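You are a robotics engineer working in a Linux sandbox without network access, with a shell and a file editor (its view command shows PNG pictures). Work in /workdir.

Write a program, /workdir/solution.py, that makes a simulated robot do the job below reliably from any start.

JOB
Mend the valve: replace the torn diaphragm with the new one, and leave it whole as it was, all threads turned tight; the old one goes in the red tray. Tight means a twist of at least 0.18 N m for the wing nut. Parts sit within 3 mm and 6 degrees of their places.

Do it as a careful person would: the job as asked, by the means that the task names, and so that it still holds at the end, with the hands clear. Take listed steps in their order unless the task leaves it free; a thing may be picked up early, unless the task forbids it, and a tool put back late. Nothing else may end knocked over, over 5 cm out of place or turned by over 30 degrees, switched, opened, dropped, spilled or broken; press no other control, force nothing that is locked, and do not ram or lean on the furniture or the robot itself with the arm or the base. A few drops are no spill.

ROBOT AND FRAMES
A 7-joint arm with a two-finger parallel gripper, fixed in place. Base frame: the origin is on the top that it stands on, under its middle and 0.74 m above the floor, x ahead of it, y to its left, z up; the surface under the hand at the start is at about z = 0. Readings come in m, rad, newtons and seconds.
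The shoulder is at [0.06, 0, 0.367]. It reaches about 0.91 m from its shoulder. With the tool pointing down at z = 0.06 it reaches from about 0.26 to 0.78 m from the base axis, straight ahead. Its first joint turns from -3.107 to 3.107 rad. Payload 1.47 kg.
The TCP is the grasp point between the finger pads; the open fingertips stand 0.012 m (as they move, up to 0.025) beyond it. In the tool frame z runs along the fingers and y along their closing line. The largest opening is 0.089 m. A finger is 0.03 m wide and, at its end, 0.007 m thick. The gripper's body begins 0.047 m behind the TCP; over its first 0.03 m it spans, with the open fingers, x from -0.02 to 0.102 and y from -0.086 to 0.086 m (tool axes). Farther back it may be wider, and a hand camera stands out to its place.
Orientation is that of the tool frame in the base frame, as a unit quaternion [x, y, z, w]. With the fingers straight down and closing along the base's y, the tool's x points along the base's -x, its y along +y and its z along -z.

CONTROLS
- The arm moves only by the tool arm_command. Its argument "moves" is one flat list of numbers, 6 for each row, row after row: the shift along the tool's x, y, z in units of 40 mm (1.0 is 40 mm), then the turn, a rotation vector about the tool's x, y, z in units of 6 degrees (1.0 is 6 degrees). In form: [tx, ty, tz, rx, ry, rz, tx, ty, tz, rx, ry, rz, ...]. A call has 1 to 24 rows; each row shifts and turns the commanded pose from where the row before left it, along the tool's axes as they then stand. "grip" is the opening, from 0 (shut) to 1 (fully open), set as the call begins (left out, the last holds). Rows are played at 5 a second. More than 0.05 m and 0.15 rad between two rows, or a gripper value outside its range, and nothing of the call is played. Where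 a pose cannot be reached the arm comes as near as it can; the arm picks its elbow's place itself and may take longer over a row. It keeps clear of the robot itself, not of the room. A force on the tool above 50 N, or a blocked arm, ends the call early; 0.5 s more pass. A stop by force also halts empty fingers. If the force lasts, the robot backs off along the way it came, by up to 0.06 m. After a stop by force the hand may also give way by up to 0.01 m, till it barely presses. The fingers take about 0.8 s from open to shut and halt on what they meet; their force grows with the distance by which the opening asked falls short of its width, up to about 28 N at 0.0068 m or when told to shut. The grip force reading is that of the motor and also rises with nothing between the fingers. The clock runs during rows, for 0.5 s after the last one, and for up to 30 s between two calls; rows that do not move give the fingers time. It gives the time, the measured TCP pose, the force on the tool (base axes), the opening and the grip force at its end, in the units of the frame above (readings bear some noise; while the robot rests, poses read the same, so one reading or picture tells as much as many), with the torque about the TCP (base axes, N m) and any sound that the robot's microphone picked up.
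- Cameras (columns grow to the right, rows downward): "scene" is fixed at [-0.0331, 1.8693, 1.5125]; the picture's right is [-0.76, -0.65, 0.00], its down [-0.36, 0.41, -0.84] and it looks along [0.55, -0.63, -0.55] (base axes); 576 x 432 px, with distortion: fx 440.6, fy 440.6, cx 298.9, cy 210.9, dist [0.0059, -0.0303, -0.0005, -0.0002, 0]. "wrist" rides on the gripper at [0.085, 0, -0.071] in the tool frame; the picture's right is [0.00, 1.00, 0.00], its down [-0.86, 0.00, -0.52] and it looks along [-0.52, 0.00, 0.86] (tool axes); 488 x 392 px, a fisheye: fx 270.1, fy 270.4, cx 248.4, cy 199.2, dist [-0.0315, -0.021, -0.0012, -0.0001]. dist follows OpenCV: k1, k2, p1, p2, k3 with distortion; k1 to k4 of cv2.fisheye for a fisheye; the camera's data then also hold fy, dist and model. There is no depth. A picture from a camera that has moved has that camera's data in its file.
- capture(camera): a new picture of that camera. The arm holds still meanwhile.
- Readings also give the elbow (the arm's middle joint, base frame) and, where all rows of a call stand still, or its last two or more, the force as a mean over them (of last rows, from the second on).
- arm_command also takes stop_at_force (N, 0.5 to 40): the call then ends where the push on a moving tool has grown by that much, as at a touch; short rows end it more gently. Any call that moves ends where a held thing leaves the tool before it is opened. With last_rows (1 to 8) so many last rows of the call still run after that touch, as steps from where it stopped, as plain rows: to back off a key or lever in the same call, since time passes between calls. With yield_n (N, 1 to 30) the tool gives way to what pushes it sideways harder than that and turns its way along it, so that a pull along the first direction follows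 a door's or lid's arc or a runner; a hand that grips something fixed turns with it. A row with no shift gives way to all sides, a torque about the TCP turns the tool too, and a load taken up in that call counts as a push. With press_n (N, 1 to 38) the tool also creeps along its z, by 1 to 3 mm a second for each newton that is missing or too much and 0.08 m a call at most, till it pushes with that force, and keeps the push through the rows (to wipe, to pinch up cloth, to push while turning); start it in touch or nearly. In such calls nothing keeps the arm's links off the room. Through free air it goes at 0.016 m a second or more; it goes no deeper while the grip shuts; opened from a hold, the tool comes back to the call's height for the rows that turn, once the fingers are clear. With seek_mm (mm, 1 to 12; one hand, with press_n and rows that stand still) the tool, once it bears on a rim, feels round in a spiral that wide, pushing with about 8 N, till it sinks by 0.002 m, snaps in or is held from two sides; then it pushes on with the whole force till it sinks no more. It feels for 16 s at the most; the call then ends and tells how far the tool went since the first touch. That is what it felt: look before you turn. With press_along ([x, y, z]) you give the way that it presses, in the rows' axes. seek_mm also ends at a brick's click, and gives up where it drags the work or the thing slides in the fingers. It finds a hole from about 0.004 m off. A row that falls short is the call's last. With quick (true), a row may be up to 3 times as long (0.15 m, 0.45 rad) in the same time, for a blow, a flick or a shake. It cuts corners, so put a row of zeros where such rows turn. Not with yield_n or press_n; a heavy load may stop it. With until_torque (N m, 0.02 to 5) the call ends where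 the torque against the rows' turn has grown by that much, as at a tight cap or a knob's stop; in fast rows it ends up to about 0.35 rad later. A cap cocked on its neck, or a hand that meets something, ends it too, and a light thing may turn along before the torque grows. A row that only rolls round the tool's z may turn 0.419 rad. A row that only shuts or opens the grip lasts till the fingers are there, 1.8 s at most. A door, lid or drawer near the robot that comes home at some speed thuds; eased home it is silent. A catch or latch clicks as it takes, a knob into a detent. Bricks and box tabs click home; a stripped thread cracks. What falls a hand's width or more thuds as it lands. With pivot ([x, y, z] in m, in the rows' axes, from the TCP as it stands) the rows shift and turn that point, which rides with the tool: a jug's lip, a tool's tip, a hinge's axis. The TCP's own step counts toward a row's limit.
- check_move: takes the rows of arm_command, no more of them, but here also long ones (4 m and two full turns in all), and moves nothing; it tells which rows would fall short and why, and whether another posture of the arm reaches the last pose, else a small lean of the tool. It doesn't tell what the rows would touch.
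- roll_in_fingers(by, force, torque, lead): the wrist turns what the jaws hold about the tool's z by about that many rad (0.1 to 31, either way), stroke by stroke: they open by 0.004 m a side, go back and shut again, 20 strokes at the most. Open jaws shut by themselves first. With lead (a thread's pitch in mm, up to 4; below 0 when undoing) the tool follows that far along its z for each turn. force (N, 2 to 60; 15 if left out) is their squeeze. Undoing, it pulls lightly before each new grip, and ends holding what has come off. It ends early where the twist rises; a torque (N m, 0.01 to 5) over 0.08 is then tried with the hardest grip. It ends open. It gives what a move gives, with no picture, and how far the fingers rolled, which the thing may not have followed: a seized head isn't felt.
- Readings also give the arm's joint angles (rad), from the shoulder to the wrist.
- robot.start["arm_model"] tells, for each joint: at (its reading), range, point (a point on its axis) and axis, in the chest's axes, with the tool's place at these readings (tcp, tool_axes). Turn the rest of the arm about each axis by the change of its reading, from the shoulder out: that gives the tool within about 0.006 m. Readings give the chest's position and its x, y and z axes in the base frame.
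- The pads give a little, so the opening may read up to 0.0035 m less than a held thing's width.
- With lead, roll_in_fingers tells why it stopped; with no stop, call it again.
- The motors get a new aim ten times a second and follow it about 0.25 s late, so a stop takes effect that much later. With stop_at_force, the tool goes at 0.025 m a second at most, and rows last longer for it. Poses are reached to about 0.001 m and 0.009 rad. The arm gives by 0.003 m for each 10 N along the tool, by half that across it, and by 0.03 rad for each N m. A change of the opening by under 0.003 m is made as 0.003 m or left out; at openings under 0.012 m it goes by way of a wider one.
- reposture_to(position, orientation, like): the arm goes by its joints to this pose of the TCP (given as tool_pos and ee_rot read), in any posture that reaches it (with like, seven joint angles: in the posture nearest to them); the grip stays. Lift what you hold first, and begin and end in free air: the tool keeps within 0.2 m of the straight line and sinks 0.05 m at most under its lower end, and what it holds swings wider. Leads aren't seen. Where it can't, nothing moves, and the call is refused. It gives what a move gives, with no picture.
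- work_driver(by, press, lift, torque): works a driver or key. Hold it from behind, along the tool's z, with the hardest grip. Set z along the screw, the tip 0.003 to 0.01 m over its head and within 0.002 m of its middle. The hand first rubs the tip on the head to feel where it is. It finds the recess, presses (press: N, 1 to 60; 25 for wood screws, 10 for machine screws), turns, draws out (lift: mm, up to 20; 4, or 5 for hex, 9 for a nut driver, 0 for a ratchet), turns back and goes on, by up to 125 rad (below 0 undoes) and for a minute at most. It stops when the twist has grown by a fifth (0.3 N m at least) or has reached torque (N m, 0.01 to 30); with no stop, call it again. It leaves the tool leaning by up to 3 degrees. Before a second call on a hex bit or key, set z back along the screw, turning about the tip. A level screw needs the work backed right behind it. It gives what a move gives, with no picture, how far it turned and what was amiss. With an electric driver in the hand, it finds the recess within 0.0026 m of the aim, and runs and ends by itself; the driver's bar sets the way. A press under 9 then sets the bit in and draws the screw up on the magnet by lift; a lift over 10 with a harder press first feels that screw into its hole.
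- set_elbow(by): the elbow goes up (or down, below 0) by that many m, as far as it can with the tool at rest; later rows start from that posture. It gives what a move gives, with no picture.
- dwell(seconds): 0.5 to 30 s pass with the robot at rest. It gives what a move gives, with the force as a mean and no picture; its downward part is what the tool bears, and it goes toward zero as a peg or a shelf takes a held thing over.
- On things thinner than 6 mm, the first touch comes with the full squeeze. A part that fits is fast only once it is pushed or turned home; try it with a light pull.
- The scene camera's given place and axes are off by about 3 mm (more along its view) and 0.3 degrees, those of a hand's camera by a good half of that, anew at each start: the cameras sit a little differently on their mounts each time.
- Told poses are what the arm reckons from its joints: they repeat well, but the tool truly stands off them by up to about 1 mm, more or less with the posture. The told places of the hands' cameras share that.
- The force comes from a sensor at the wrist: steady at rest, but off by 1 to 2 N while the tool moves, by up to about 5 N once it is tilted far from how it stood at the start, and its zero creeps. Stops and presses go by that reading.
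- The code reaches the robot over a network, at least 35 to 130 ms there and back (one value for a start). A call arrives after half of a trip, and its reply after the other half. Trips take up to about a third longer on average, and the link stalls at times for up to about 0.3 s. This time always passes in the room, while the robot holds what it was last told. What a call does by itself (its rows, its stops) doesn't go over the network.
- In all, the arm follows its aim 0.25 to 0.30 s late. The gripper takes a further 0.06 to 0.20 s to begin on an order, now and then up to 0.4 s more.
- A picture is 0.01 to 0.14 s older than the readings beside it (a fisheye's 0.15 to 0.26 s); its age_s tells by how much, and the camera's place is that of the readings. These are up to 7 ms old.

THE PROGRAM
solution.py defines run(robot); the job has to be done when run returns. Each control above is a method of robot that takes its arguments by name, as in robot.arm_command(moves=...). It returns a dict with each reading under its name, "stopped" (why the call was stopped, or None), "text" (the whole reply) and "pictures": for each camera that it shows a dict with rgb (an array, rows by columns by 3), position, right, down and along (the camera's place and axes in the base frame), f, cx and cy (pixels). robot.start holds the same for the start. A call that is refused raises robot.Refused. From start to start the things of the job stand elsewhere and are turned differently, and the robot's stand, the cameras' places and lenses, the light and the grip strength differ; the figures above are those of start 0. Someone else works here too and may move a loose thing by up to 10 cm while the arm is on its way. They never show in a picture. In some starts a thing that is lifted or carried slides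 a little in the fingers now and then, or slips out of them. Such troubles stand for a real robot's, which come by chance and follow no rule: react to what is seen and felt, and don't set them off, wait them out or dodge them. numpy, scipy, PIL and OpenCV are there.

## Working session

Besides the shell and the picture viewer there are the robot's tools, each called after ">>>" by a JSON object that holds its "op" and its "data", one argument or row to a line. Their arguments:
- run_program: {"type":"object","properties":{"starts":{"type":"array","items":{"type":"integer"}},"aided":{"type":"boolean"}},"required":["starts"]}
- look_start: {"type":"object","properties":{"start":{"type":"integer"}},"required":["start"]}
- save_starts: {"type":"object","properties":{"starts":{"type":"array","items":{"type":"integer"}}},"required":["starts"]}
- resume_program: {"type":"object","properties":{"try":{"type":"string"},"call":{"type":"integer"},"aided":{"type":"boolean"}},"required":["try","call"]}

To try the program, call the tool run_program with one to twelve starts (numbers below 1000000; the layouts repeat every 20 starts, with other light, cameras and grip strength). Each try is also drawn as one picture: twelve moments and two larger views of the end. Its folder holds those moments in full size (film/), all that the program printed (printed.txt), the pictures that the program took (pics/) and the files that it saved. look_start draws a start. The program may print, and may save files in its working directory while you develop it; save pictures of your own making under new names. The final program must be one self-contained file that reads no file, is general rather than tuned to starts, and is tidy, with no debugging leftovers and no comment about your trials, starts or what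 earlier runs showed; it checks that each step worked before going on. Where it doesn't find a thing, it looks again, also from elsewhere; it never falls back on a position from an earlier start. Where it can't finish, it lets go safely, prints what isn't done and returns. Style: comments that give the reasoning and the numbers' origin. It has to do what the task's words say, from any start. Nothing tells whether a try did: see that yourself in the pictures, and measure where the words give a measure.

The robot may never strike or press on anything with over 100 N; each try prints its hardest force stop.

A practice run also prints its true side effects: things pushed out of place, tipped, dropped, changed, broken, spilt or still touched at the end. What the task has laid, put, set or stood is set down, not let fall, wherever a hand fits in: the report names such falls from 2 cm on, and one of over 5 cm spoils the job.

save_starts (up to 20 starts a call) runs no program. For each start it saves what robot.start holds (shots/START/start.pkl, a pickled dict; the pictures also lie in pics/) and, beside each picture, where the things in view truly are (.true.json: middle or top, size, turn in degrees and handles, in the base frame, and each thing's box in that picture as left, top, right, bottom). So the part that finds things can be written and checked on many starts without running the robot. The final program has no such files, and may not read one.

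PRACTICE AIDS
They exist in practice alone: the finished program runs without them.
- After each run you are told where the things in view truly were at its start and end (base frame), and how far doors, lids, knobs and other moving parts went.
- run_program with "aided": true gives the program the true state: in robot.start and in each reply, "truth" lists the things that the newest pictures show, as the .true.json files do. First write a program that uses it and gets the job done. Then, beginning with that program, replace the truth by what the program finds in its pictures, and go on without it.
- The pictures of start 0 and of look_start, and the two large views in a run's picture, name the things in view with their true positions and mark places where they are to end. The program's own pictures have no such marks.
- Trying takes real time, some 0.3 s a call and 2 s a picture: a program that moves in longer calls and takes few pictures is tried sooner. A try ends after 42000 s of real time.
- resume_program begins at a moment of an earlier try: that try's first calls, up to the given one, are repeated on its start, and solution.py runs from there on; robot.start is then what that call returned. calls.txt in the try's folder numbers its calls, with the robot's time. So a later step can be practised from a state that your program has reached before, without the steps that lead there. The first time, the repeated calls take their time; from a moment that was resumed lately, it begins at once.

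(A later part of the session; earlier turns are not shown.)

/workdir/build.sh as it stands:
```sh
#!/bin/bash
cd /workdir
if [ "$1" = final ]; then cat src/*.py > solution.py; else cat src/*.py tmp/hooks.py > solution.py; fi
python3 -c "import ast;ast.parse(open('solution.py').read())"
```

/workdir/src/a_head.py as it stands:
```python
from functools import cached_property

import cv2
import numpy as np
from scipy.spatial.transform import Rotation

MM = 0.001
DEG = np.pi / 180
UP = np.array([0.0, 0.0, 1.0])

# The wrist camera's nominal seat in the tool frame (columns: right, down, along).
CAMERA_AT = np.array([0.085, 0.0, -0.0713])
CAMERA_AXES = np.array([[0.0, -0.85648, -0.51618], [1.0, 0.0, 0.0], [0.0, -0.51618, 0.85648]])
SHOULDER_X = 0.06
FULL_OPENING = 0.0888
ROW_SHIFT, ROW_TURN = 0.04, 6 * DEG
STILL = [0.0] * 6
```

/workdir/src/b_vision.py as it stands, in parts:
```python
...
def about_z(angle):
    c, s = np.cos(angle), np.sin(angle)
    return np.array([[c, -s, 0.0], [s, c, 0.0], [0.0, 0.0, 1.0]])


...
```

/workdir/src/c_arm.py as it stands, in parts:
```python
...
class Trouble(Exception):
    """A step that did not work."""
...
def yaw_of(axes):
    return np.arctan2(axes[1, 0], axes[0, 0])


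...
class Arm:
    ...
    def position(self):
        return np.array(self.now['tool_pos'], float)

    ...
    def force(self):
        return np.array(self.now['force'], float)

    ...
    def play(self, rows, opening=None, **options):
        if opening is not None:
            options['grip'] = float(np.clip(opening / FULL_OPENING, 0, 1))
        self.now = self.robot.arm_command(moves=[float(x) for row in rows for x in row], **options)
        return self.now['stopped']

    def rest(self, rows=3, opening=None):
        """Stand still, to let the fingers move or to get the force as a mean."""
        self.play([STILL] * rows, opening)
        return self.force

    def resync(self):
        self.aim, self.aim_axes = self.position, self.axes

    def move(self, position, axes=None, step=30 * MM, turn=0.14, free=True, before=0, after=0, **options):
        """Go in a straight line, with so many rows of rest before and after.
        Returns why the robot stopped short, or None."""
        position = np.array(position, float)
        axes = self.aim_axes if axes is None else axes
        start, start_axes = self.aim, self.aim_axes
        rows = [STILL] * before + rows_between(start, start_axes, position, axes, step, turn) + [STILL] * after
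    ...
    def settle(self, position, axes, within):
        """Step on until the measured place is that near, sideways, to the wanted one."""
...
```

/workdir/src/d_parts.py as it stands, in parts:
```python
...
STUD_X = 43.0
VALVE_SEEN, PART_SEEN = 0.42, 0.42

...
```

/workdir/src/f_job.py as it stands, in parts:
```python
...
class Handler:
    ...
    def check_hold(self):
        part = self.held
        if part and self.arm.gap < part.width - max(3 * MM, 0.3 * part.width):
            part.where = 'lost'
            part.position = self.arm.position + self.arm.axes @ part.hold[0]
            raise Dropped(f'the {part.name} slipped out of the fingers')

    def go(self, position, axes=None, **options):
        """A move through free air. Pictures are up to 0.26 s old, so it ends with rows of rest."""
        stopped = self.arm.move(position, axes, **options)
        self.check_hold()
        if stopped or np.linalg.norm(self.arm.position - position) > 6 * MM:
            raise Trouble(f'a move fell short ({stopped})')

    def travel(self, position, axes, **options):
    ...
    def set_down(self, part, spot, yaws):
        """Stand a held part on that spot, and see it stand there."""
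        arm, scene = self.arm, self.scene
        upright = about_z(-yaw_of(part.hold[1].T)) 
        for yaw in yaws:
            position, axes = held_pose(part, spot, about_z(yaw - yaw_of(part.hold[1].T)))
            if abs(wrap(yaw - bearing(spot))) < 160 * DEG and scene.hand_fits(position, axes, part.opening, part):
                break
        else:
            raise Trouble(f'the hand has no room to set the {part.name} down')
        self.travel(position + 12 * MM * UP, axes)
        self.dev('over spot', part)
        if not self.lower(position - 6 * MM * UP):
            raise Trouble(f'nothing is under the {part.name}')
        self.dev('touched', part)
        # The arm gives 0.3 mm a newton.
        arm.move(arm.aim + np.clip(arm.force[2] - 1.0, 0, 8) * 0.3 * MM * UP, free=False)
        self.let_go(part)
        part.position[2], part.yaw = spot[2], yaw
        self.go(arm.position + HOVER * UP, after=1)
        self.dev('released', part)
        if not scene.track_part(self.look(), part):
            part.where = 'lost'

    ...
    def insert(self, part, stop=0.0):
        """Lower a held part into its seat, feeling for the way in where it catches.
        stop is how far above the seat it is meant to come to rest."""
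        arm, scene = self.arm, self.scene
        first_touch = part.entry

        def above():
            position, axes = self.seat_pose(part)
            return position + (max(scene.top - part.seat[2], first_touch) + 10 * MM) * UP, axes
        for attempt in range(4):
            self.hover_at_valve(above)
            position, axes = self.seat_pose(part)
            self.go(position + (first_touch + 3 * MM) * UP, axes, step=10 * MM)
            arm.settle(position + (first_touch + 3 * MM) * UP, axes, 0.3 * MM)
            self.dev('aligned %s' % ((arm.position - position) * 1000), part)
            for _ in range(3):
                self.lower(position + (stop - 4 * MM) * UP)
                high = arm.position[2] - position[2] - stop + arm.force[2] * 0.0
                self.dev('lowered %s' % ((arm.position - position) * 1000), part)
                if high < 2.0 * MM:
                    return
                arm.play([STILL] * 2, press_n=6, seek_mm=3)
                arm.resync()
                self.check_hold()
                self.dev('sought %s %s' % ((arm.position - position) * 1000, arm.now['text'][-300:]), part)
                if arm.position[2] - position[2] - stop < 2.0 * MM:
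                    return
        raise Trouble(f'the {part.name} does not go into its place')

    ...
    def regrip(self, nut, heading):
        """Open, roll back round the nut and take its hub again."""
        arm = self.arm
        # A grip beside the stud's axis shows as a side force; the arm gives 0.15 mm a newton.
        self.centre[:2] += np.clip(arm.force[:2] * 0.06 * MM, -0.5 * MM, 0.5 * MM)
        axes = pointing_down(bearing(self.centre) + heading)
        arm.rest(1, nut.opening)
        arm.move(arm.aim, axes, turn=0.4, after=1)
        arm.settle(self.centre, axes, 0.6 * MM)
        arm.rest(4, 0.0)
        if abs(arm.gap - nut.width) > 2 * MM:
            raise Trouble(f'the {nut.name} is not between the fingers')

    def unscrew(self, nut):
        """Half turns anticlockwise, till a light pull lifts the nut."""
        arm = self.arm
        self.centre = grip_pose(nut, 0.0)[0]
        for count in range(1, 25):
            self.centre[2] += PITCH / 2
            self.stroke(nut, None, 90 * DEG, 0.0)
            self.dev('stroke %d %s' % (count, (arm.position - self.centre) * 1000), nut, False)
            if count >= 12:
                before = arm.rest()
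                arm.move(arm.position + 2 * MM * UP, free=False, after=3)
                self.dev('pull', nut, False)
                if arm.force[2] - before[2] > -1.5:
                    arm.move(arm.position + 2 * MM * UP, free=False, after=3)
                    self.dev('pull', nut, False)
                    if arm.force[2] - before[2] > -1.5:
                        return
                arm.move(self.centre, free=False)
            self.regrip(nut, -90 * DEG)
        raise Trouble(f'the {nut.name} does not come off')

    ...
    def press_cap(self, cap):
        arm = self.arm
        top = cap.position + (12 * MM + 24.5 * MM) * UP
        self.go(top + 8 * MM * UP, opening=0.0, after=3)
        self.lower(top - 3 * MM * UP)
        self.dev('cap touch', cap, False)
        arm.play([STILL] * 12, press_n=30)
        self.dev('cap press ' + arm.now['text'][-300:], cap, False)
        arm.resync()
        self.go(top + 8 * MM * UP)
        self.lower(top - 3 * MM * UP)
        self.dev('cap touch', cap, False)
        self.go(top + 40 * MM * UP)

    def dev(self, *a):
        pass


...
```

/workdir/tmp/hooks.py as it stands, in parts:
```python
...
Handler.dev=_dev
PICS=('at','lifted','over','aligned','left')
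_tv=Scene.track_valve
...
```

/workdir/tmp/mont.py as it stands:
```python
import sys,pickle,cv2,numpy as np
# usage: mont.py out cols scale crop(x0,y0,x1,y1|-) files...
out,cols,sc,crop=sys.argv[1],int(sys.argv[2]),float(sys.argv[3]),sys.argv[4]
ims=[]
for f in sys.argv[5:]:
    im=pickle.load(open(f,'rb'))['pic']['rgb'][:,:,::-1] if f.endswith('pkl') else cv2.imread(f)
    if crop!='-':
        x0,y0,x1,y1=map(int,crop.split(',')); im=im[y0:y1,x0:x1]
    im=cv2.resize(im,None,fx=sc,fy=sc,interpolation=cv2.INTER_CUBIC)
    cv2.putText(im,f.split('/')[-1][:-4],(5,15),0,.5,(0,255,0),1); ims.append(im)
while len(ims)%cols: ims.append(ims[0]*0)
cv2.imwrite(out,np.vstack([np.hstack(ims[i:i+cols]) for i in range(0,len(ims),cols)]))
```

```bash
cd /workdir && grep -v stroke runs/017_start3/log.txt | cut -c1-215 | head -150
```

```text
   valve p9 True [-0.49 -0.59] -0.12 agree 0.70
  36.9 c23 cap: gripped | p [ 448.7 -111.   132.6] yaw 52 F [-1.0, 0.7, 0.4] Mz -0.01 gap 24.0 
   ! 38.9 None ['pop']
  38.9 c24 cap: pulled | p [ 448.4 -111.3  138.3] yaw 52 F [0.1, 0.0, 0.4] Mz 0.01 gap 24.0 
  39.9 c26 cap: lifted | p [ 448.5 -111.2  145.1] yaw 52 F [0.1, 0.2, 0.6] Mz 0.0 gap 24.0 p10 true-est [ 0.29  1.5  -0.49] tilt 0 yaw 1
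  46.6 c30 cap: over spot | p [ 327.7 -196.    38.7] yaw -96 F [0.1, 0.3, 0.2] Mz 0.01 gap 24.0 p11 true-est [ 0.05 -0.64  0.25] tilt 0 yaw -0
  49.4 c31 cap: touched | p [ 328.6 -196.    26.6] yaw -96 F [-0.2, -0.3, 0.3] Mz 0.01 gap 24.0 
  53.1 c34 cap: released | p [ 328.4 -196.    68.2] yaw -96 F [0.5, 0.0, -0.2] Mz 0.0 gap 46.0 
   part p12 cap True [-0.02 -1.46] 0.0 merit 0.85 true-est [0.31 0.53 0.25] tilt 0 yaw -0
   valve p13 True [-0.06  0.12] 0.08 agree 0.70
  65.5 c43 coil: gripped | p [ 449.2 -111.5  117.9] yaw 52 F [-0.1, 0.1, 0.5] Mz 0.0 gap 34.0 
  67.2 c44 coil: pulled | p [ 448.9 -111.4  123.7] yaw 52 F [0.0, 0.1, -0.7] Mz 0.0 gap 34.0 
  69.6 c46 coil: lifted | p [ 449.3 -111.2  159.8] yaw 52 F [0.0, 0.3, -0.3] Mz -0.01 gap 34.0 p14 true-est [0.47 1.4  0.32] tilt 0 yaw 91
  73.8 c50 coil: over spot | p [367.2  39.6  54.5] yaw 68 F [-0.5, 0.0, -0.3] Mz 0.0 gap 34.0 p15 true-est [-0.24  0.82  0.64] tilt 0 yaw 90
  76.5 c51 coil: touched | p [367.7  39.7  42.8] yaw 68 F [0.0, 0.3, 0.6] Mz -0.01 gap 34.0 
  80.2 c54 coil: released | p [367.3  39.8  84.7] yaw 68 F [-0.1, 0.4, 0.2] Mz 0.0 gap 54.0 
   part p16 coil True [0.23 0.32] -1.2 merit 0.73 true-est [0.12 0.99 0.75] tilt 0 yaw 91
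   valve p17 True [0.8  0.25] 0.03 agree 0.86
 220.4 c116 first wing nut: pull | p [415.1 -84.3 105.6] yaw 77 F [-0.4, -0.2, 0.3] Mz 0.01 gap 11.6 
 235.1 c124 first wing nut: pull | p [415.1 -84.6 107.9] yaw 77 F [-0.2, 0.1, -0.1] Mz -0.01 gap 11.6 
 236.5 c125 first wing nut: pull | p [415.  -84.5 108.8] yaw 77 F [0.1, -0.1, 0.0] Mz 0.0 gap 11.6 
 236.5 c125 first wing nut: gripped | p [415.  -84.5 108.8] yaw 77 F [0.1, -0.1, 0.0] Mz 0.0 gap 11.6 
 238.1 c126 first wing nut: pulled | p [414.9 -84.3 114.5] yaw 77 F [0.0, 0.3, 0.1] Mz -0.01 gap 11.6 
 240.4 c128 first wing nut: lifted | p [415.  -84.5 150.1] yaw 77 F [0.3, -0.1, 0.3] Mz -0.01 gap 11.6 p18 true-est [-0.58  0.79 -0.3 ] tilt 0 yaw -19
 245.0 c132 first wing nut: over spot | p [387.  123.5  38. ] yaw 66 F [0.0, 0.3, 0.1] Mz 0.0 gap 11.6 p19 true-est [-0.24  0.83 -0.99] tilt 0 yaw -19
 247.7 c133 first wing nut: touched | p [387.7 123.8  26.7] yaw 66 F [0.0, 0.1, -0.1] Mz 0.0 gap 11.6 
 251.4 c136 first wing nut: released | p [387.1 123.4  68.6] yaw 66 F [-0.5, 0.1, 0.3] Mz 0.0 gap 36.0 
   part p20 first wing nut True [0.23 0.74] -5.0 merit 0.43 true-est [-0.87 -0.54 -0.39] tilt 0 yaw -13
   valve p21 True [-0.85  1.01] -0.06 agree 0.86
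 393.1 c199 second wing nut: pull | p [ 483.3 -136.6  105.5] yaw 72 F [0.0, 0.4, 0.3] Mz 0.01 gap 11.6 
 407.8 c207 second wing nut: pull | p [ 483.4 -136.8  108.6] yaw 72 F [-0.1, 0.8, -0.1] Mz 0.0 gap 11.6 
 409.2 c208 second wing nut: pull | p [ 483.5 -137.   109.7] yaw 72 F [0.0, 0.3, -0.4] Mz -0.01 gap 11.6 
 409.2 c208 second wing nut: gripped | p [ 483.5 -137.   109.7] yaw 72 F [0.0, 0.3, -0.4] Mz -0.01 gap 11.6 
 411.0 c209 second wing nut: pulled | p [ 483.3 -136.6  115.3] yaw 72 F [0.2, -0.4, -0.2] Mz -0.01 gap 11.6 
 413.4 c211 second wing nut: lifted | p [ 482.6 -137.1  151.6] yaw 72 F [0.2, 0.0, -0.4] Mz 0.01 gap 11.6 p22 true-est [-0.18 -0.86 -0.42] tilt 0 yaw -18
 418.3 c215 second wing nut: over spot | p [599.3 132.   37.8] yaw 29 F [0.0, 0.3, 0.8] Mz 0.0 gap 11.6 p23 true-est [-1.55  0.22 -0.87] tilt 0 yaw -19
 421.1 c216 second wing nut: touched | p [599.4 132.1  26.9] yaw 29 F [0.3, 0.3, 1.0] Mz 0.0 gap 11.6 
 424.8 c219 second wing nut: released | p [598.2 131.9  68.8] yaw 29 F [0.0, 0.2, 0.4] Mz 0.0 gap 36.0 
   part p24 second wing nut True [-0.43 -0.16] -2.9 merit 0.44 true-est [-1.18 -0.11 -0.39] tilt 0 yaw -16
   valve p25 True [ 0.21 -0.63] -0.27 agree 0.78
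 435.7 c229 bracket: gripped | p [ 449.1 -109.8   94.2] yaw -38 F [-0.2, -0.3, 0.2] Mz 0.0 gap 34.0 
 437.5 c230 bracket: pulled | p [ 449.3 -109.8  100.1] yaw -38 F [0.2, -0.2, 0.2] Mz 0.01 gap 34.0 
 440.2 c232 bracket: lifted | p [ 448.6 -109.2  141.9] yaw -38 F [0.5, 0.1, -0.3] Mz 0.02 gap 34.0 p26 true-est [-0.34  0.65 -0.08] tilt 0 yaw 0
 445.3 c236 bracket: over spot | p [494.7  72.   36.7] yaw 39 F [0.1, 0.1, -0.1] Mz 0.01 gap 34.0 p27 true-est [-0.18  0.16  0.04] tilt 0 yaw 1
 447.9 c237 bracket: touched | p [495.4  71.9  25.4] yaw 39 F [0.2, 0.0, 0.7] Mz 0.02 gap 34.0 
 451.6 c240 bracket: released | p [495.4  71.9  66.8] yaw 40 F [-0.2, 0.2, -0.3] Mz 0.0 gap 54.5 
   part p28 bracket True [-0.27 -0.02] 0.2 merit 0.93 true-est [ 0.34 -0.13  0.15] tilt 0 yaw 0
   valve p29 True [-0.02 -0.54] 0.16 agree 0.78
 461.9 c248 bonnet: gripped | p [ 449.  -111.   112.3] yaw 52 F [0.3, -0.8, 0.3] Mz 0.0 gap 14.9 
 463.8 c249 bonnet: pulled | p [ 449.6 -110.9  119.2] yaw 52 F [0.3, -0.1, 0.3] Mz 0.0 gap 14.9 
 466.4 c251 bonnet: lifted | p [ 449.4 -110.8  157.1] yaw 52 F [0.1, 0.2, -0.1] Mz -0.01 gap 14.9 p30 true-est [ 0.45  0.88 -0.04] tilt 0 yaw -0
 470.4 c255 bonnet: over spot | p [584.1 -16.2  78.7] yaw 13 F [0.2, 0.2, 0.3] Mz 0.0 gap 14.9 p31 true-est [ 0.66  0.44 -0.8 ] tilt 0 yaw 1
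 472.9 c256 bonnet: touched | p [583.8 -17.   67.3] yaw 13 F [0.2, 0.2, 0.7] Mz 0.0 gap 14.9 
 476.6 c259 bonnet: released | p [583.3 -16.2 108.7] yaw 13 F [0.2, 0.1, -0.2] Mz 0.0 gap 38.0 
   part p32 bonnet True [1.03 0.51] 0.0 merit 0.68 true-est [0.11 0.46 0.  ] tilt 0 yaw 1
   valve p33 True [-0.36 -0.04] 0.05 agree 0.70
 485.4 c267 plunger: gripped | p [ 448.9 -111.1   95.6] yaw 52 F [0.0, 0.2, 0.4] Mz 0.01 gap 8.0 
 487.4 c268 plunger: pulled | p [ 448.8 -110.8  101.1] yaw 52 F [-0.2, 0.1, 0.1] Mz 0.0 gap 8.0 
 489.4 c270 plunger: lifted | p [ 448.9 -110.8  129.9] yaw 52 F [0.4, -0.3, -0.5] Mz -0.01 gap 8.0 p34 true-est [-0.17  0.99 -0.49] tilt 1 yaw -0
 493.7 c274 plunger: over spot | p [599.9  52.2  52.7] yaw 21 F [0.0, 0.0, 0.0] Mz 0.0 gap 8.0 p35 true-est [ 0.79  1.11 -0.44] tilt 0 yaw 0
 496.6 c275 plunger: touched | p [600.1  52.1  40.4] yaw 21 F [0.2, 0.3, 1.0] Mz 0.0 gap 8.0 
 500.4 c278 plunger: released | p [600.2  51.9  82.9] yaw 21 F [0.2, 0.0, 0.2] Mz -0.01 gap 31.6 
   part p36 plunger True [-0.21 -0.54] 0.0 merit 0.79 true-est [0.04 0.6  0.  ] tilt 0 yaw 0
   valve p37 True [0.12 0.03] 0.02 agree 0.73
 511.3 c288 torn diaphragm: gripped | p [ 449.3 -111.5   78.3] yaw 52 F [-0.1, -0.1, 1.7] Mz 0.0 gap 8.0 
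 513.2 c289 torn diaphragm: pulled | p [ 449.6 -111.9   84.1] yaw 52 F [0.3, 0.0, 0.1] Mz 0.0 gap 8.0 
 515.8 c291 torn diaphragm: lifted | p [ 449.7 -111.6  122.4] yaw 52 F [0.2, 0.4, 0.2] Mz -0.01 gap 8.0 p38 true-est [ 0.01  0.58 -0.17] tilt 1 yaw -0
 522.7 c297 torn diaphragm: over spot | p [ 224.  -287.7   48.4] yaw -0 F [-0.3, 0.3, 0.1] Mz 0.0 gap 8.0 p40 true-est [ 0.61  0.21 -0.69] tilt 1 yaw 0
 525.4 c298 torn diaphragm: touched | p [ 223.  -287.7   37.4] yaw -0 F [-0.1, 0.1, 0.3] Mz 0.01 gap 8.0 
 529.1 c301 torn diaphragm: released | p [ 222.8 -287.5   79.3] yaw -0 F [0.0, 0.2, -0.1] Mz 0.02 gap 34.4 
   part p41 torn diaphragm True [ 0.56 -0.44] 0.0 merit 0.74 true-est [0.18 0.18 0.  ] tilt 0 yaw -1
   part p42 new diaphragm True [-1.78 -1.6 ] 0.0 merit 0.49 true-est [-0.26  0.07  0.  ] tilt 0 yaw -147
 537.9 c309 new diaphragm: at grip | p [ 228.  -138.2   38.3] yaw -39 F [0.1, 0.0, -0.3] Mz -0.01 gap 34.4 p43 true-est [-0.26  0.07  0.  ] tilt 0 yaw -147
   valve p44 True [-0.34  0.77] -0.31 agree 0.73
 545.3 c315 new diaphragm: aligned [ 0.14 -0.04  7.9 ] | p [ 455.1 -112.    87.7] yaw -16 F [0.0, -0.6, -0.2] Mz -0.03 gap 7.6 p45 true-est [ 0.24  0.38 -0.2 ] tilt 0 yaw -150
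 547.5 c316 new diaphragm: lowered [ 0.74 -0.34  0.  ] | p [ 455.7 -112.3   79.8] yaw -16 F [0.0, -0.4, 0.5] Mz 0.0 gap 7.6 
 551.2 c320 new diaphragm: left | p [ 455.7 -111.8  121.7] yaw -16 F [0.0, -0.1, -0.4] Mz 0.0 gap 33.5 p46 true-est [0.32 0.27 0.  ] tilt 0 yaw 91
   part p47 plunger True [-0.11 -0.43] 0.0 merit 0.81 true-est [0.15 1.04 0.  ] tilt 0 yaw 0
 558.4 c327 plunger: at grip | p [599.8  51.5  40.3] yaw 21 F [0.0, 0.1, -0.1] Mz 0.0 gap 33.5 p48 true-est [0.15 1.04 0.  ] tilt 0 yaw 0
   valve p49 True [ 0.48 -0.84] 0.28 agree 0.70
 566.5 c334 plunger: aligned [ 0.12  0.15 11.9 ] | p [ 449.3 -110.8  107.1] yaw 52 F [0.2, -0.1, 0.4] Mz -0.01 gap 8.0 p50 true-est [ 0.35  1.42 -0.13] tilt 0 yaw -0
 569.2 c335 plunger: lowered [-0.08 -0.25 -0.  ] | p [ 449.1 -111.2   95.2] yaw 52 F [0.5, 0.1, 0.2] Mz 0.0 gap 8.0 
 572.9 c339 plunger: left | p [ 448.9 -111.4  137. ] yaw 52 F [0.3, 0.2, 0.0] Mz 0.0 gap 31.6 p51 true-est [0.84 0.11 0.  ] tilt 0 yaw -0
   part p52 bonnet True [-0.26  0.46] 0.0 merit 0.68 true-est [ 0.37 -0.01  0.  ] tilt 0 yaw 1
 580.5 c346 bonnet: at grip | p [584.7 -15.9  67.7] yaw 13 F [0.4, 0.0, 0.5] Mz 0.01 gap 37.6 p53 true-est [ 0.37 -0.01  0.  ] tilt 0 yaw 1
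   valve p54 True [-0.29 -0.28] 0.18 agree 0.76
 589.9 c355 bonnet: aligned [-0.11 -0.15 42.9 ] | p [ 448.6 -111.3  155.5] yaw 52 F [0.4, 0.1, -0.4] Mz 0.01 gap 14.9 p55 true-est [-0.06  0.87 -0.18] tilt 0 yaw -0
 597.4 c357 bonnet: lowered [-0.01 -0.25  0.  ] | p [ 448.7 -111.4  112.6] yaw 52 F [0.2, 0.2, 0.1] Mz 0.01 gap 14.9 
 601.1 c361 bonnet: left | p [ 448.3 -109.8  154.3] yaw 52 F [0.2, 0.0, 0.0] Mz -0.01 gap 38.0 p56 true-est [0.14 0.39 0.  ] tilt 0 yaw 1
   part p57 bracket True [ 0.03 -0.16] 0.0 merit 0.93 true-est [0.3  0.03 0.15] tilt 0 yaw 0
 606.9 c367 bracket: at grip | p [495.9  71.7  25.6] yaw 39 F [0.2, 0.1, 0.1] Mz 0.01 gap 54.0 p58 true-est [ 67.3  -47.97   0.15] tilt 0 yaw -3
   part p59 bracket False [0. 0.] 0.0 merit 0.01 true-est [ 67.3  -47.97   0.15] tilt 0 yaw -3
   part p61 bracket True [ 0.47 -0.17] -0.2 merit 0.96 true-est [-0.16 -0.18  0.15] tilt 0 yaw -180
 621.6 c381 bracket: at grip | p [563.5  23.8  26. ] yaw 37 F [0.2, -0.4, 0.0] Mz 0.01 gap 54.5 p62 true-est [-0.16 -0.18  0.15] tilt 0 yaw -180
   valve p63 True [0.26 0.92] -0.22 agree 0.78
 629.6 c388 bracket: aligned [-0.17 -0.08 47.  ] | p [ 449.  -110.5  141.9] yaw -38 F [-0.2, 0.0, -0.6] Mz 0.0 gap 34.0 p64 true-est [-0.16  0.73 -0.09] tilt 0 yaw 180
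 637.6 c390 bracket: lowered [ 0.63 -0.38  0.  ] | p [ 449.8 -110.8   94.9] yaw -38 F [-0.3, 0.4, 0.2] Mz 0.01 gap 34.0 
 641.3 c394 bracket: left | p [ 449.8 -110.7  136.8] yaw -38 F [0.1, 0.3, 0.1] Mz 0.0 gap 54.5 p65 true-est [ 0.87 -0.53  0.15] tilt 0 yaw -0
   part p66 second wing nut True [-0.76  0.52] -8.9 merit 0.53 true-est [-0.42 -0.63 -0.39] tilt 0 yaw -7
 649.4 c401 second wing nut: at grip | p [598.8 132.5  27.4] yaw 17 F [0.1, 0.3, -0.2] Mz 0.01 gap 35.6 p67 true-est [-0.42 -0.63 -0.39] tilt 0 yaw -7
   valve p68 True [-0.33  0.36] -0.03 agree 0.84
 662.1 c412 second wing nut: aligned [ 0.43  0.32 13.  ] | p [ 483.3 -136.2  115.2] yaw -40 F [0.4, 0.0, 0.1] Mz -0.01 gap 12.4 p69 true-est [-0.33  0.74 -0.98] tilt 0 yaw -7
 664.0 c413 second wing nut: lowered [ 0.03 -0.18  4.7 ] | p [ 482.9 -136.7  106.9] yaw -40 F [0.8, -0.3, 0.3] Mz 0.04 gap 11.6 
   ! 811.5 stopped in row 16: the torque grew by the amount asked; the commanded pose is now the measured one []
 812.9 c472 second wing nut: tighten | p [ 483.2 -136.8  102.2] yaw -36 F [0.1, 0.2, -0.2] Mz -0.06 gap 11.6 
 815.2 c474 second wing nut: tighten | p [ 483.1 -136.9  102.2] yaw -46 F [-0.2, 0.1, 0.1] Mz 0.08 gap 11.6 
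 817.6 c476 second wing nut: tighten | p [ 483.3 -137.1  102.2] yaw -56 F [-0.2, 0.1, 0.2] Mz 0.1 gap 12.0 
 819.9 c478 second wing nut: tighten | p [ 483.2 -137.2  102.2] yaw -66 F [-1.3, 0.1, 1.4] Mz 0.0 gap 12.4 
 822.2 c480 second wing nut: tighten | p [ 483.1 -137.1  102.1] yaw -76 F [-0.4, 0.2, -0.2] Mz -0.02 gap 12.4 
 824.6 c482 second wing nut: tighten | p [ 483.  -137.3  102.1] yaw -86 F [0.4, -2.3, -0.1] Mz -0.08 gap 12.0 
 826.9 c484 second wing nut: tighten | p [ 483.  -136.9  102.1] yaw -96 F [0.0, 0.7, 0.5] Mz 0.14 gap 11.6 
 829.3 c486 second wing nut: tighten | p [ 483.  -136.9  102.1] yaw -106 F [-0.1, -0.1, 0.4] Mz 0.09 gap 12.0 
 831.6 c488 second wing nut: tighten | p [ 483.  -136.8  102.1] yaw -115 F [0.2, 1.1, 0.3] Mz 0.21 gap 12.0 
 833.7 c490 second wing nut: tighten | p [ 483.  -136.8  102.1] yaw -120 F [-0.3, -0.3, 0.7] Mz 0.27 gap 12.4 
 837.5 c494 second wing nut: left | p [ 483.1 -136.5  144.5] yaw -121 F [0.4, 0.1, -0.2] Mz -0.02 gap 36.0 p70 true-est [ 0.25 -0.51 -0.39] tilt 0 yaw -177
   part p71 first wing nut True [-0.83 -0.75] 0.2 merit 0.51 true-est [-0.05  0.21 -0.39] tilt 0 yaw -13
 847.6 c501 first wing nut: at grip | p [387.1 123.2  27. ] yaw 61 F [-0.2, 0.0, 0.2] Mz 0.0 gap 36.0 p72 true-est [-0.05  0.21 -0.39] tilt 0 yaw -13
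   valve p73 True [ 0.48 -0.63] -0.11 agree 0.85
 861.0 c512 first wing nut: aligned [ 0.41 -0.08 12.9 ] | p [415.4 -84.  115. ] yaw -40 F [-0.3, 0.7, -0.2] Mz -0.01 gap 12.0 p74 true-est [-0.    0.61 -0.52] tilt 0 yaw -14
 863.1 c513 first wing nut: lowered [-0.29 -0.08  4.4 ] | p [414.7 -84.  106.5] yaw -40 F [-1.1, 0.7, 1.3] Mz 0.03 gap 12.0 
   ! 1007.1 stopped in row 16: the torque grew by the amount asked; the commanded pose is now the measured one []
1008.4 c573 first wing nut: tighten | p [414.3 -84.1 101.4] yaw -35 F [-0.5, -0.1, 0.3] Mz -0.09 gap 11.6 
1010.8 c575 first wing nut: tighten | p [414.3 -84.2 101.4] yaw -45 F [0.3, 0.7, 0.0] Mz 0.01 gap 11.6 
1013.1 c577 first wing nut: tighten | p [414.4 -84.2 101.4] yaw -55 F [-0.5, 0.0, 0.4] Mz 0.06 gap 12.0 
1015.5 c579 first wing nut: tighten | p [414.4 -84.4 101.4] yaw -64 F [-1.2, 0.1, 0.9] Mz -0.02 gap 12.4 
1017.8 c581 first wing nut: tighten | p [414.3 -84.3 101.4] yaw -75 F [-0.8, -0.3, -0.2] Mz -0.03 gap 12.4 
1020.1 c583 first wing nut: tighten | p [414.3 -84.2 101.3] yaw -85 F [-0.6, -0.1, 0.0] Mz -0.09 gap 12.0 
1022.5 c585 first wing nut: tighten | p [414.2 -84.  101.3] yaw -94 F [-0.5, -0.5, 0.0] Mz 0.03 gap 11.6 
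1024.8 c587 first wing nut: tighten | p [414.2 -84.  101.3] yaw -104 F [-0.8, -0.1, 0.7] Mz 0.09 gap 12.0 
1027.2 c589 first wing nut: tighten | p [414.3 -83.9 101.3] yaw -114 F [-0.4, 0.0, 0.2] Mz 0.16 gap 12.0 
1029.6 c591 first wing nut: tighten | p [414.3 -83.9 101.3] yaw -124 F [-0.8, -0.1, 0.1] Mz 0.3 gap 12.4 
1033.3 c595 first wing nut: left | p [414.6 -83.6 143.9] yaw -125 F [-0.3, 0.0, -0.1] Mz -0.01 gap 36.0 p75 true-est [-1.38  0.29 -0.39] tilt 0 yaw -176
   part p76 coil True [ 0.35 -0.58] -1.6 merit 0.69 true-est [-0.36  1.63  0.75] tilt 0 yaw 93
1043.5 c602 coil: at grip | p [368.   40.   43.1] yaw 65 F [-0.5, 0.3, -0.2] Mz 0.01 gap 54.0 p77 true-est [-0.36  1.63  0.75] tilt 0 yaw 93
   valve p78 True [-0.98  0.38] 0.36 agree 0.73
1055.4 c612 coil: aligned [ 0.11 -0.45 40.6 ] | p [ 448.4 -110.9  158.7] yaw 53 F [-0.4, 0.2, -0.4] Mz -0.01 gap 34.0 p79 true-est [0.23 0.87 0.78] tilt 0 yaw 93
1062.4 c614 coil: lowered [-0.09 -0.55 -0.3 ] | p [ 448.2 -111.   117.8] yaw 53 F [-0.4, 0.4, 0.1] Mz 0.0 gap 34.0 
1066.1 c618 coil: left | p [ 447.9 -111.3  160. ] yaw 53 F [-0.2, -0.2, 0.0] Mz -0.02 gap 54.0 p80 true-est [-0.35  0.4   0.75] tilt 0 yaw 94
   part p81 cap True [0.25 0.08] 0.0 merit 0.79 true-est [0.06 0.45 0.25] tilt 0 yaw -0
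1075.3 c625 cap: at grip | p [ 328.9 -197.2   26.3] yaw -96 F [-0.3, 0.4, 0.0] Mz 0.0 gap 46.0 p82 true-est [0.06 0.45 0.25] tilt 0 yaw -0
   valve p83 True [ 0.08 -0.42] -0.02 agree 0.75
1089.2 c636 cap: aligned [ 0.26  0.08 10.9 ] | p [ 448.5 -110.9  143.2] yaw 52 F [-0.2, 0.1, -0.2] Mz 0.01 gap 24.0 p84 true-est [-0.06  0.03  0.02] tilt 0 yaw -0
1091.5 c637 cap: lowered [0.26 0.08 1.3 ] | p [ 448.5 -110.9  133.6] yaw 52 F [-0.1, -0.1, 0.3] Mz 0.0 gap 24.0 
1095.3 c641 cap: left | p [ 447.9 -111.   175.2] yaw 52 F [-0.3, 0.0, -0.3] Mz -0.02 gap 46.0 p85 true-est [ 0.62 -0.22  1.25] tilt 0 yaw 1
1098.7 c643 cap: cap touch | p [ 448.7 -111.1  143.7] yaw 52 F [-0.2, -0.1, 0.6] Mz 0.01 gap 0.0 
   ! 1101.7 None ['snap']
1101.7 c644 cap: cap press force: 22.5
joint angles: [-0.737, 0.161, 0.445, 2.482, -0.138, 0.52, -1.091]
elbow: [0.145, -0.0459, 0.6491]
joints allow a turn about the tool's z of: [4.363, -2.618]
```

```bash
cd /workdir && tail -22 runs/017_start3/log.txt | cut -c1-200; grep stroke runs/017_start3/log.txt | cut -c1-160 | sed -n '1,13p;27,40p'
```

```text
   ! 1101.7 None ['snap']
1101.7 c644 cap: cap press force: 22.5
joint angles: [-0.737, 0.161, 0.445, 2.482, -0.138, 0.52, -1.091]
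elbow: [0.145, -0.0459, 0.6491]
joints allow a turn about the tool's z of: [4.363, -2.618]
chest position: [-0.0002, -0.0001, 0.367]
chest axes: [[1.0, 0.0, 0.0005], [0.0, 1.0, -0.0001], [-0.0005, 0.0001, 1.0]]
heard: snap | p [ 449.6 -111.   142.2] yaw 52 F [-11.0, 2.5, 29.9] Mz 0.02 gap 0.0 
Traceback (most recent call last):
  File "solution.py", line 1246, in run
    try: _run(robot); log('END')
         ~~~~^^^^^^^
  File "solution.py", line 1190, in run
    job.press_cap(parts['cap'])
    ~~~~~~~~~~~~~^^^^^^^^^^^^^^
  File "solution.py", line 1162, in press_cap
    self.go(top + 8 * MM * UP)
    ~~~~~~~^^^^^^^^^^^^^^^^^^^
  File "solution.py", line 780, in go
    raise Trouble(f'a move fell short ({stopped})')
<run_path>.Trouble: a move fell short (None)

  95.3 c64 first wing nut: stroke 1 [-0.48  1.2  -0.4 ] | p [415.4 -83.4 102. ] yaw 77 F [-0.7, 2.8, 1.4] Mz -0.03 gap 11.6 
 106.0 c68 first wing nut: stroke 2 [-0.54  0.63 -0.7 ] | p [415.3 -83.8 102.1] yaw 77 F [-1.2, 2.8, 1.4] Mz 0.02 gap 11.6 
 117.7 c73 first wing nut: stroke 3 [-0.37  0.47 -0.2 ] | p [415.4 -83.8 103. ] yaw 77 F [-0.2, 0.1, -0.4] Mz 0.02 gap 11.6 
 128.5 c77 first wing nut: stroke 4 [-0.26  0.56 -1.2 ] | p [415.5 -83.7 102.4] yaw 77 F [-0.2, -0.1, -0.1] Mz 0.03 gap 11.6 
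 139.2 c81 first wing nut: stroke 5 [-0.44  0.17 -1.5 ] | p [415.3 -84.1 102.5] yaw 77 F [-2.6, -0.7, 0.8] Mz -0.02 gap 11.6 
 150.7 c86 first wing nut: stroke 6 [-0.39  0.01 -0.5 ] | p [415.2 -84.3 103.9] yaw 77 F [0.2, -0.3, 0.5] Mz 0.03 gap 11.6 
 161.2 c90 first wing nut: stroke 7 [-0.4   0.23 -1.  ] | p [415.2 -84.1 103.8] yaw 77 F [-0.2, -0.2, 0.4] Mz 0.0 gap 11.6 
 175.7 c98 first wing nut: stroke 8 [-0.29 -0.06  0.6 ] | p [415.3 -84.4 105.8] yaw 77 F [-0.4, 0.2, 0.0] Mz -0.03 gap 11.6 
 186.2 c102 first wing nut: stroke 9 [ 0.04  0.73 -0.4 ] | p [415.6 -83.6 105.2] yaw 77 F [-0.7, 2.9, 0.9] Mz -0.02 gap 11.6 
 196.7 c106 first wing nut: stroke 10 [-0.42 -0.15 -0.1 ] | p [415.1 -84.3 105.9] yaw 77 F [-0.8, -0.1, 0.3] Mz 0.0 gap 11.6 
 207.4 c110 first wing nut: stroke 11 [-0.27  0.26 -1.  ] | p [415.2 -83.9 105.4] yaw 77 F [-0.6, 0.3, 0.6] Mz -0.02 gap 11.6 
 217.8 c114 first wing nut: stroke 12 [-0.34 -0.26 -1.1 ] | p [415.1 -84.4 105.7] yaw 77 F [-2.3, -0.5, 4.0] Mz -0.03 gap 11.6 
 232.6 c122 first wing nut: stroke 13 [-0.41 -0.55 -0.7 ] | p [415.  -84.7 106.5] yaw 77 F [-0.2, 0.0, 0.8] Mz -0.01 gap 11.6 
 666.4 c414 second wing nut: stroke 1 [0.3 0.1 0.3] | p [ 483.2 -136.6  106.8] yaw -108 F [1.3, 0.1, -3.1] Mz 0.01 gap 11.6 
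 676.9 c418 second wing nut: stroke 2 [0.12 0.19 0.7 ] | p [ 483.1 -136.5  106.8] yaw -108 F [0.2, 0.3, 0.4] Mz 0.01 gap 11.6 
 689.9 c423 second wing nut: stroke 3 [0.21 0.18 0.1 ] | p [ 483.2 -136.5  105.8] yaw -108 F [3.2, 1.0, 0.0] Mz 0.04 gap 11.6 
 703.0 c429 second wing nut: stroke 4 [-0.18 -0.68 -0.4 ] | p [ 483.  -137.3  104.9] yaw -108 F [-2.5, -0.5, 0.4] Mz 0.02 gap 11.6 
 714.6 c434 second wing nut: stroke 5 [ 0.17  0.05 -0.  ] | p [ 483.2 -136.6  104.9] yaw -108 F [1.5, 1.0, -0.5] Mz 0.04 gap 11.6 
 725.5 c438 second wing nut: stroke 6 [-0.12 -0.21  0.2 ] | p [ 483.  -136.8  104.7] yaw -108 F [0.1, 1.0, 0.5] Mz 0.0 gap 11.6 
 737.1 c443 second wing nut: stroke 7 [-0.33 -0.57 -0.2 ] | p [ 482.8 -137.1  103.9] yaw -108 F [0.7, -2.0, -0.1] Mz 0.01 gap 11.6 
 752.8 c448 second wing nut: stroke 8 [0.13 0.25 0.2 ] | p [ 483.3 -136.4  103.9] yaw -108 F [0.4, 0.8, 0.1] Mz -0.01 gap 11.6 
 766.0 c453 second wing nut: stroke 9 [-0.49 -1.    0.2 ] | p [ 482.7 -137.6  103.5] yaw -108 F [2.2, -2.7, -0.1] Mz 0.03 gap 11.6 
 778.3 c457 second wing nut: stroke 10 [-0.33 -0.14  1.2 ] | p [ 483.  -136.9  104.1] yaw -108 F [-0.2, 0.3, 0.2] Mz 0.01 gap 11.6 
 791.1 c462 second wing nut: stroke 11 [-0.41 -0.26  0.3 ] | p [ 482.9 -137.   102.8] yaw -108 F [-0.1, 0.1, 0.2] Mz -0.01 gap 11.6 
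 801.6 c466 second wing nut: stroke 12 [-0.21 -0.46  0.5 ] | p [ 483.1 -137.2  102.6] yaw -108 F [1.2, -1.2, 0.1] Mz 0.01 gap 11.6 
 811.5 c471 second wing nut: stroke 13 [-0.28  0.01  0.5 ] | p [ 483.1 -136.8  102.2] yaw -36 F [0.5, 0.1, -0.1] Mz -0.1 gap 11.6 
 865.3 c514 first wing nut: stroke 1 [ 0.3 -0.1  0.3] | p [415.  -84.1 106.4] yaw -103 F [-0.8, 3.9, 0.5] Mz 0.03 gap 12.0 
```

```bash
cd /workdir/runs/017_start3 && python3 ../../tmp/mont.py ../../tmp/o.png 6 1.6 148,150,348,350 p0{11,15,19,27,31,35,40,45,50,55,64,69,43,48,53,58,67,77,20,24,36,42,66,71}.pkl
```

```text
(no output)
```

View /workdir/tmp/o.png

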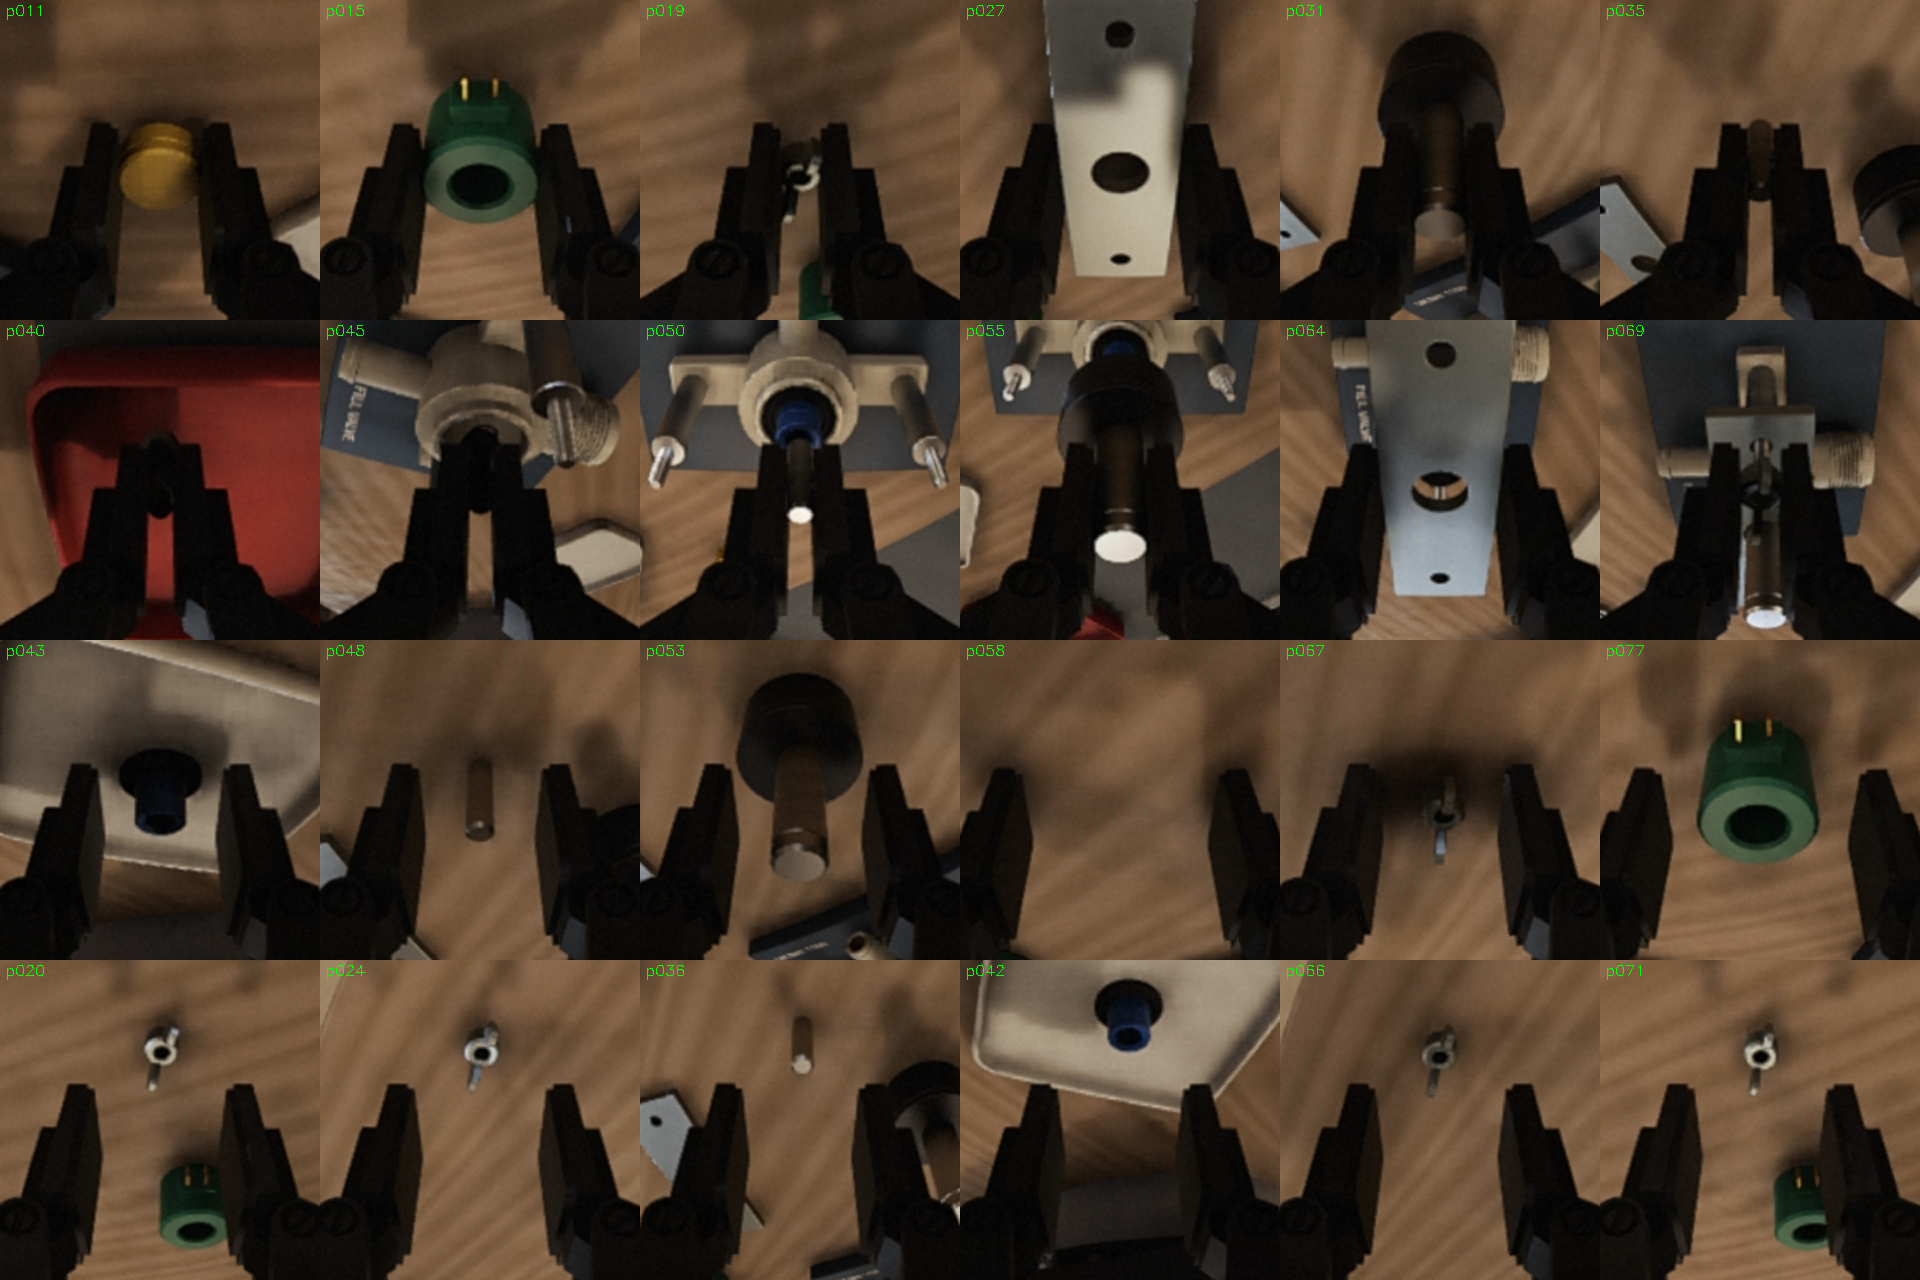

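```bash
cd /workdir && wc -l src/* && python3 - <<'E'
s=open('src/c_arm.py').read()
s=s.replace('''    def resync(self):
        self.aim, self.aim_axes = self.position, self.axes
''','''    def resync(self):
        self.aim, self.aim_axes = self.position, self.axes

    def press(self, force, rows=2, **options):
        """Push down with that force. The commanded pose ends deeper than the tool by what the arm gives."""
        self.play([STILL] * rows, press_n=force, **options)
        self.resync()
        self.aim[2] -= self.force[2] * GIVE
''')
open('src/c_arm.py','w').write(s)
h=open('src/a_head.py').read()
h+="GIVE = 0.3 * MM\n"
open('src/a_head.py','w').write(h)
s=open('src/f_job.py').read()
s=s.replace('''        stopped = self.arm.move(position, axes, **options)
        self.check_hold()
        if stopped or np.linalg.norm(self.arm.position - position) > 6 * MM:
            raise Trouble(f'a move fell short ({stopped})')
''','''        for _ in range(2):
            stopped = self.arm.move(position, axes, **options)
            self.check_hold()
            if stopped:
                break
            if np.linalg.norm(self.arm.position - position) < 3 * MM:
                return
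        raise Trouble(f'a move fell short ({stopped})')
''')
s=s.replace('''                arm.play([STILL] * 2, press_n=6, seek_mm=3)
                arm.resync()
''','''                arm.press(6, seek_mm=3)
''').replace("arm.now['text'][-300:]), part)","arm.now['text'][:200]), part)")
s=s.replace('''        arm.play([STILL] * 12, press_n=30)
        self.dev('cap press ' + arm.now['text'][-300:], cap, False)
        arm.resync()
''','''        arm.press(30, 12)
        self.dev('cap press', cap, False)
''')
s=s.replace('''                before = arm.rest()
                arm.move(arm.position + 2 * MM * UP, free=False, after=3)
                self.dev('pull', nut, False)
                if arm.force[2] - before[2] > -1.5:
                    arm.move(arm.position + 2 * MM * UP, free=False, after=3)
                    self.dev('pull', nut, False)
                    if arm.force[2] - before[2] > -1.5:
                        return
''','''                start = arm.position[2]
                for _ in range(8):
                    arm.move(arm.aim + 1.0 * MM * UP, free=False, after=3)
                    self.dev('pull', nut, False)
                    if arm.force[2] - self.unloaded[2] < -2.5:
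                        break
                    if arm.position[2] - start > 3 * MM:
                        nut.hold = nut.hold[0], about_z(18 * DEG) @ nut.hold[1]
                        return
''')
s=s.replace('''        arm.settle(self.centre, axes, 0.6 * MM)
        arm.rest(4, 0.0)
''','''        arm.settle(self.centre, axes, 0.6 * MM)
        self.unloaded = arm.force
        arm.rest(4, 0.0)
''')
s=s.replace("        upright = about_z(-yaw_of(part.hold[1].T)) \n","")
open('src/f_job.py','w').write(s)
E
sed -i 's/VALVE_SEEN, PART_SEEN = 0.42, 0.42/VALVE_SEEN, PART_SEEN = 0.42, 0.35/' src/d_parts.py
sed -i "s/PICS=('at','lifted','over','aligned','left')/PICS=('at','over','aligned','left')/" tmp/hooks.py; ./build.sh
```

```text
   17 src/a_head.py
  331 src/b_vision.py
  148 src/c_arm.py
   55 src/d_parts.py
  171 src/e_scene.py
  468 src/f_job.py
 1190 total
```

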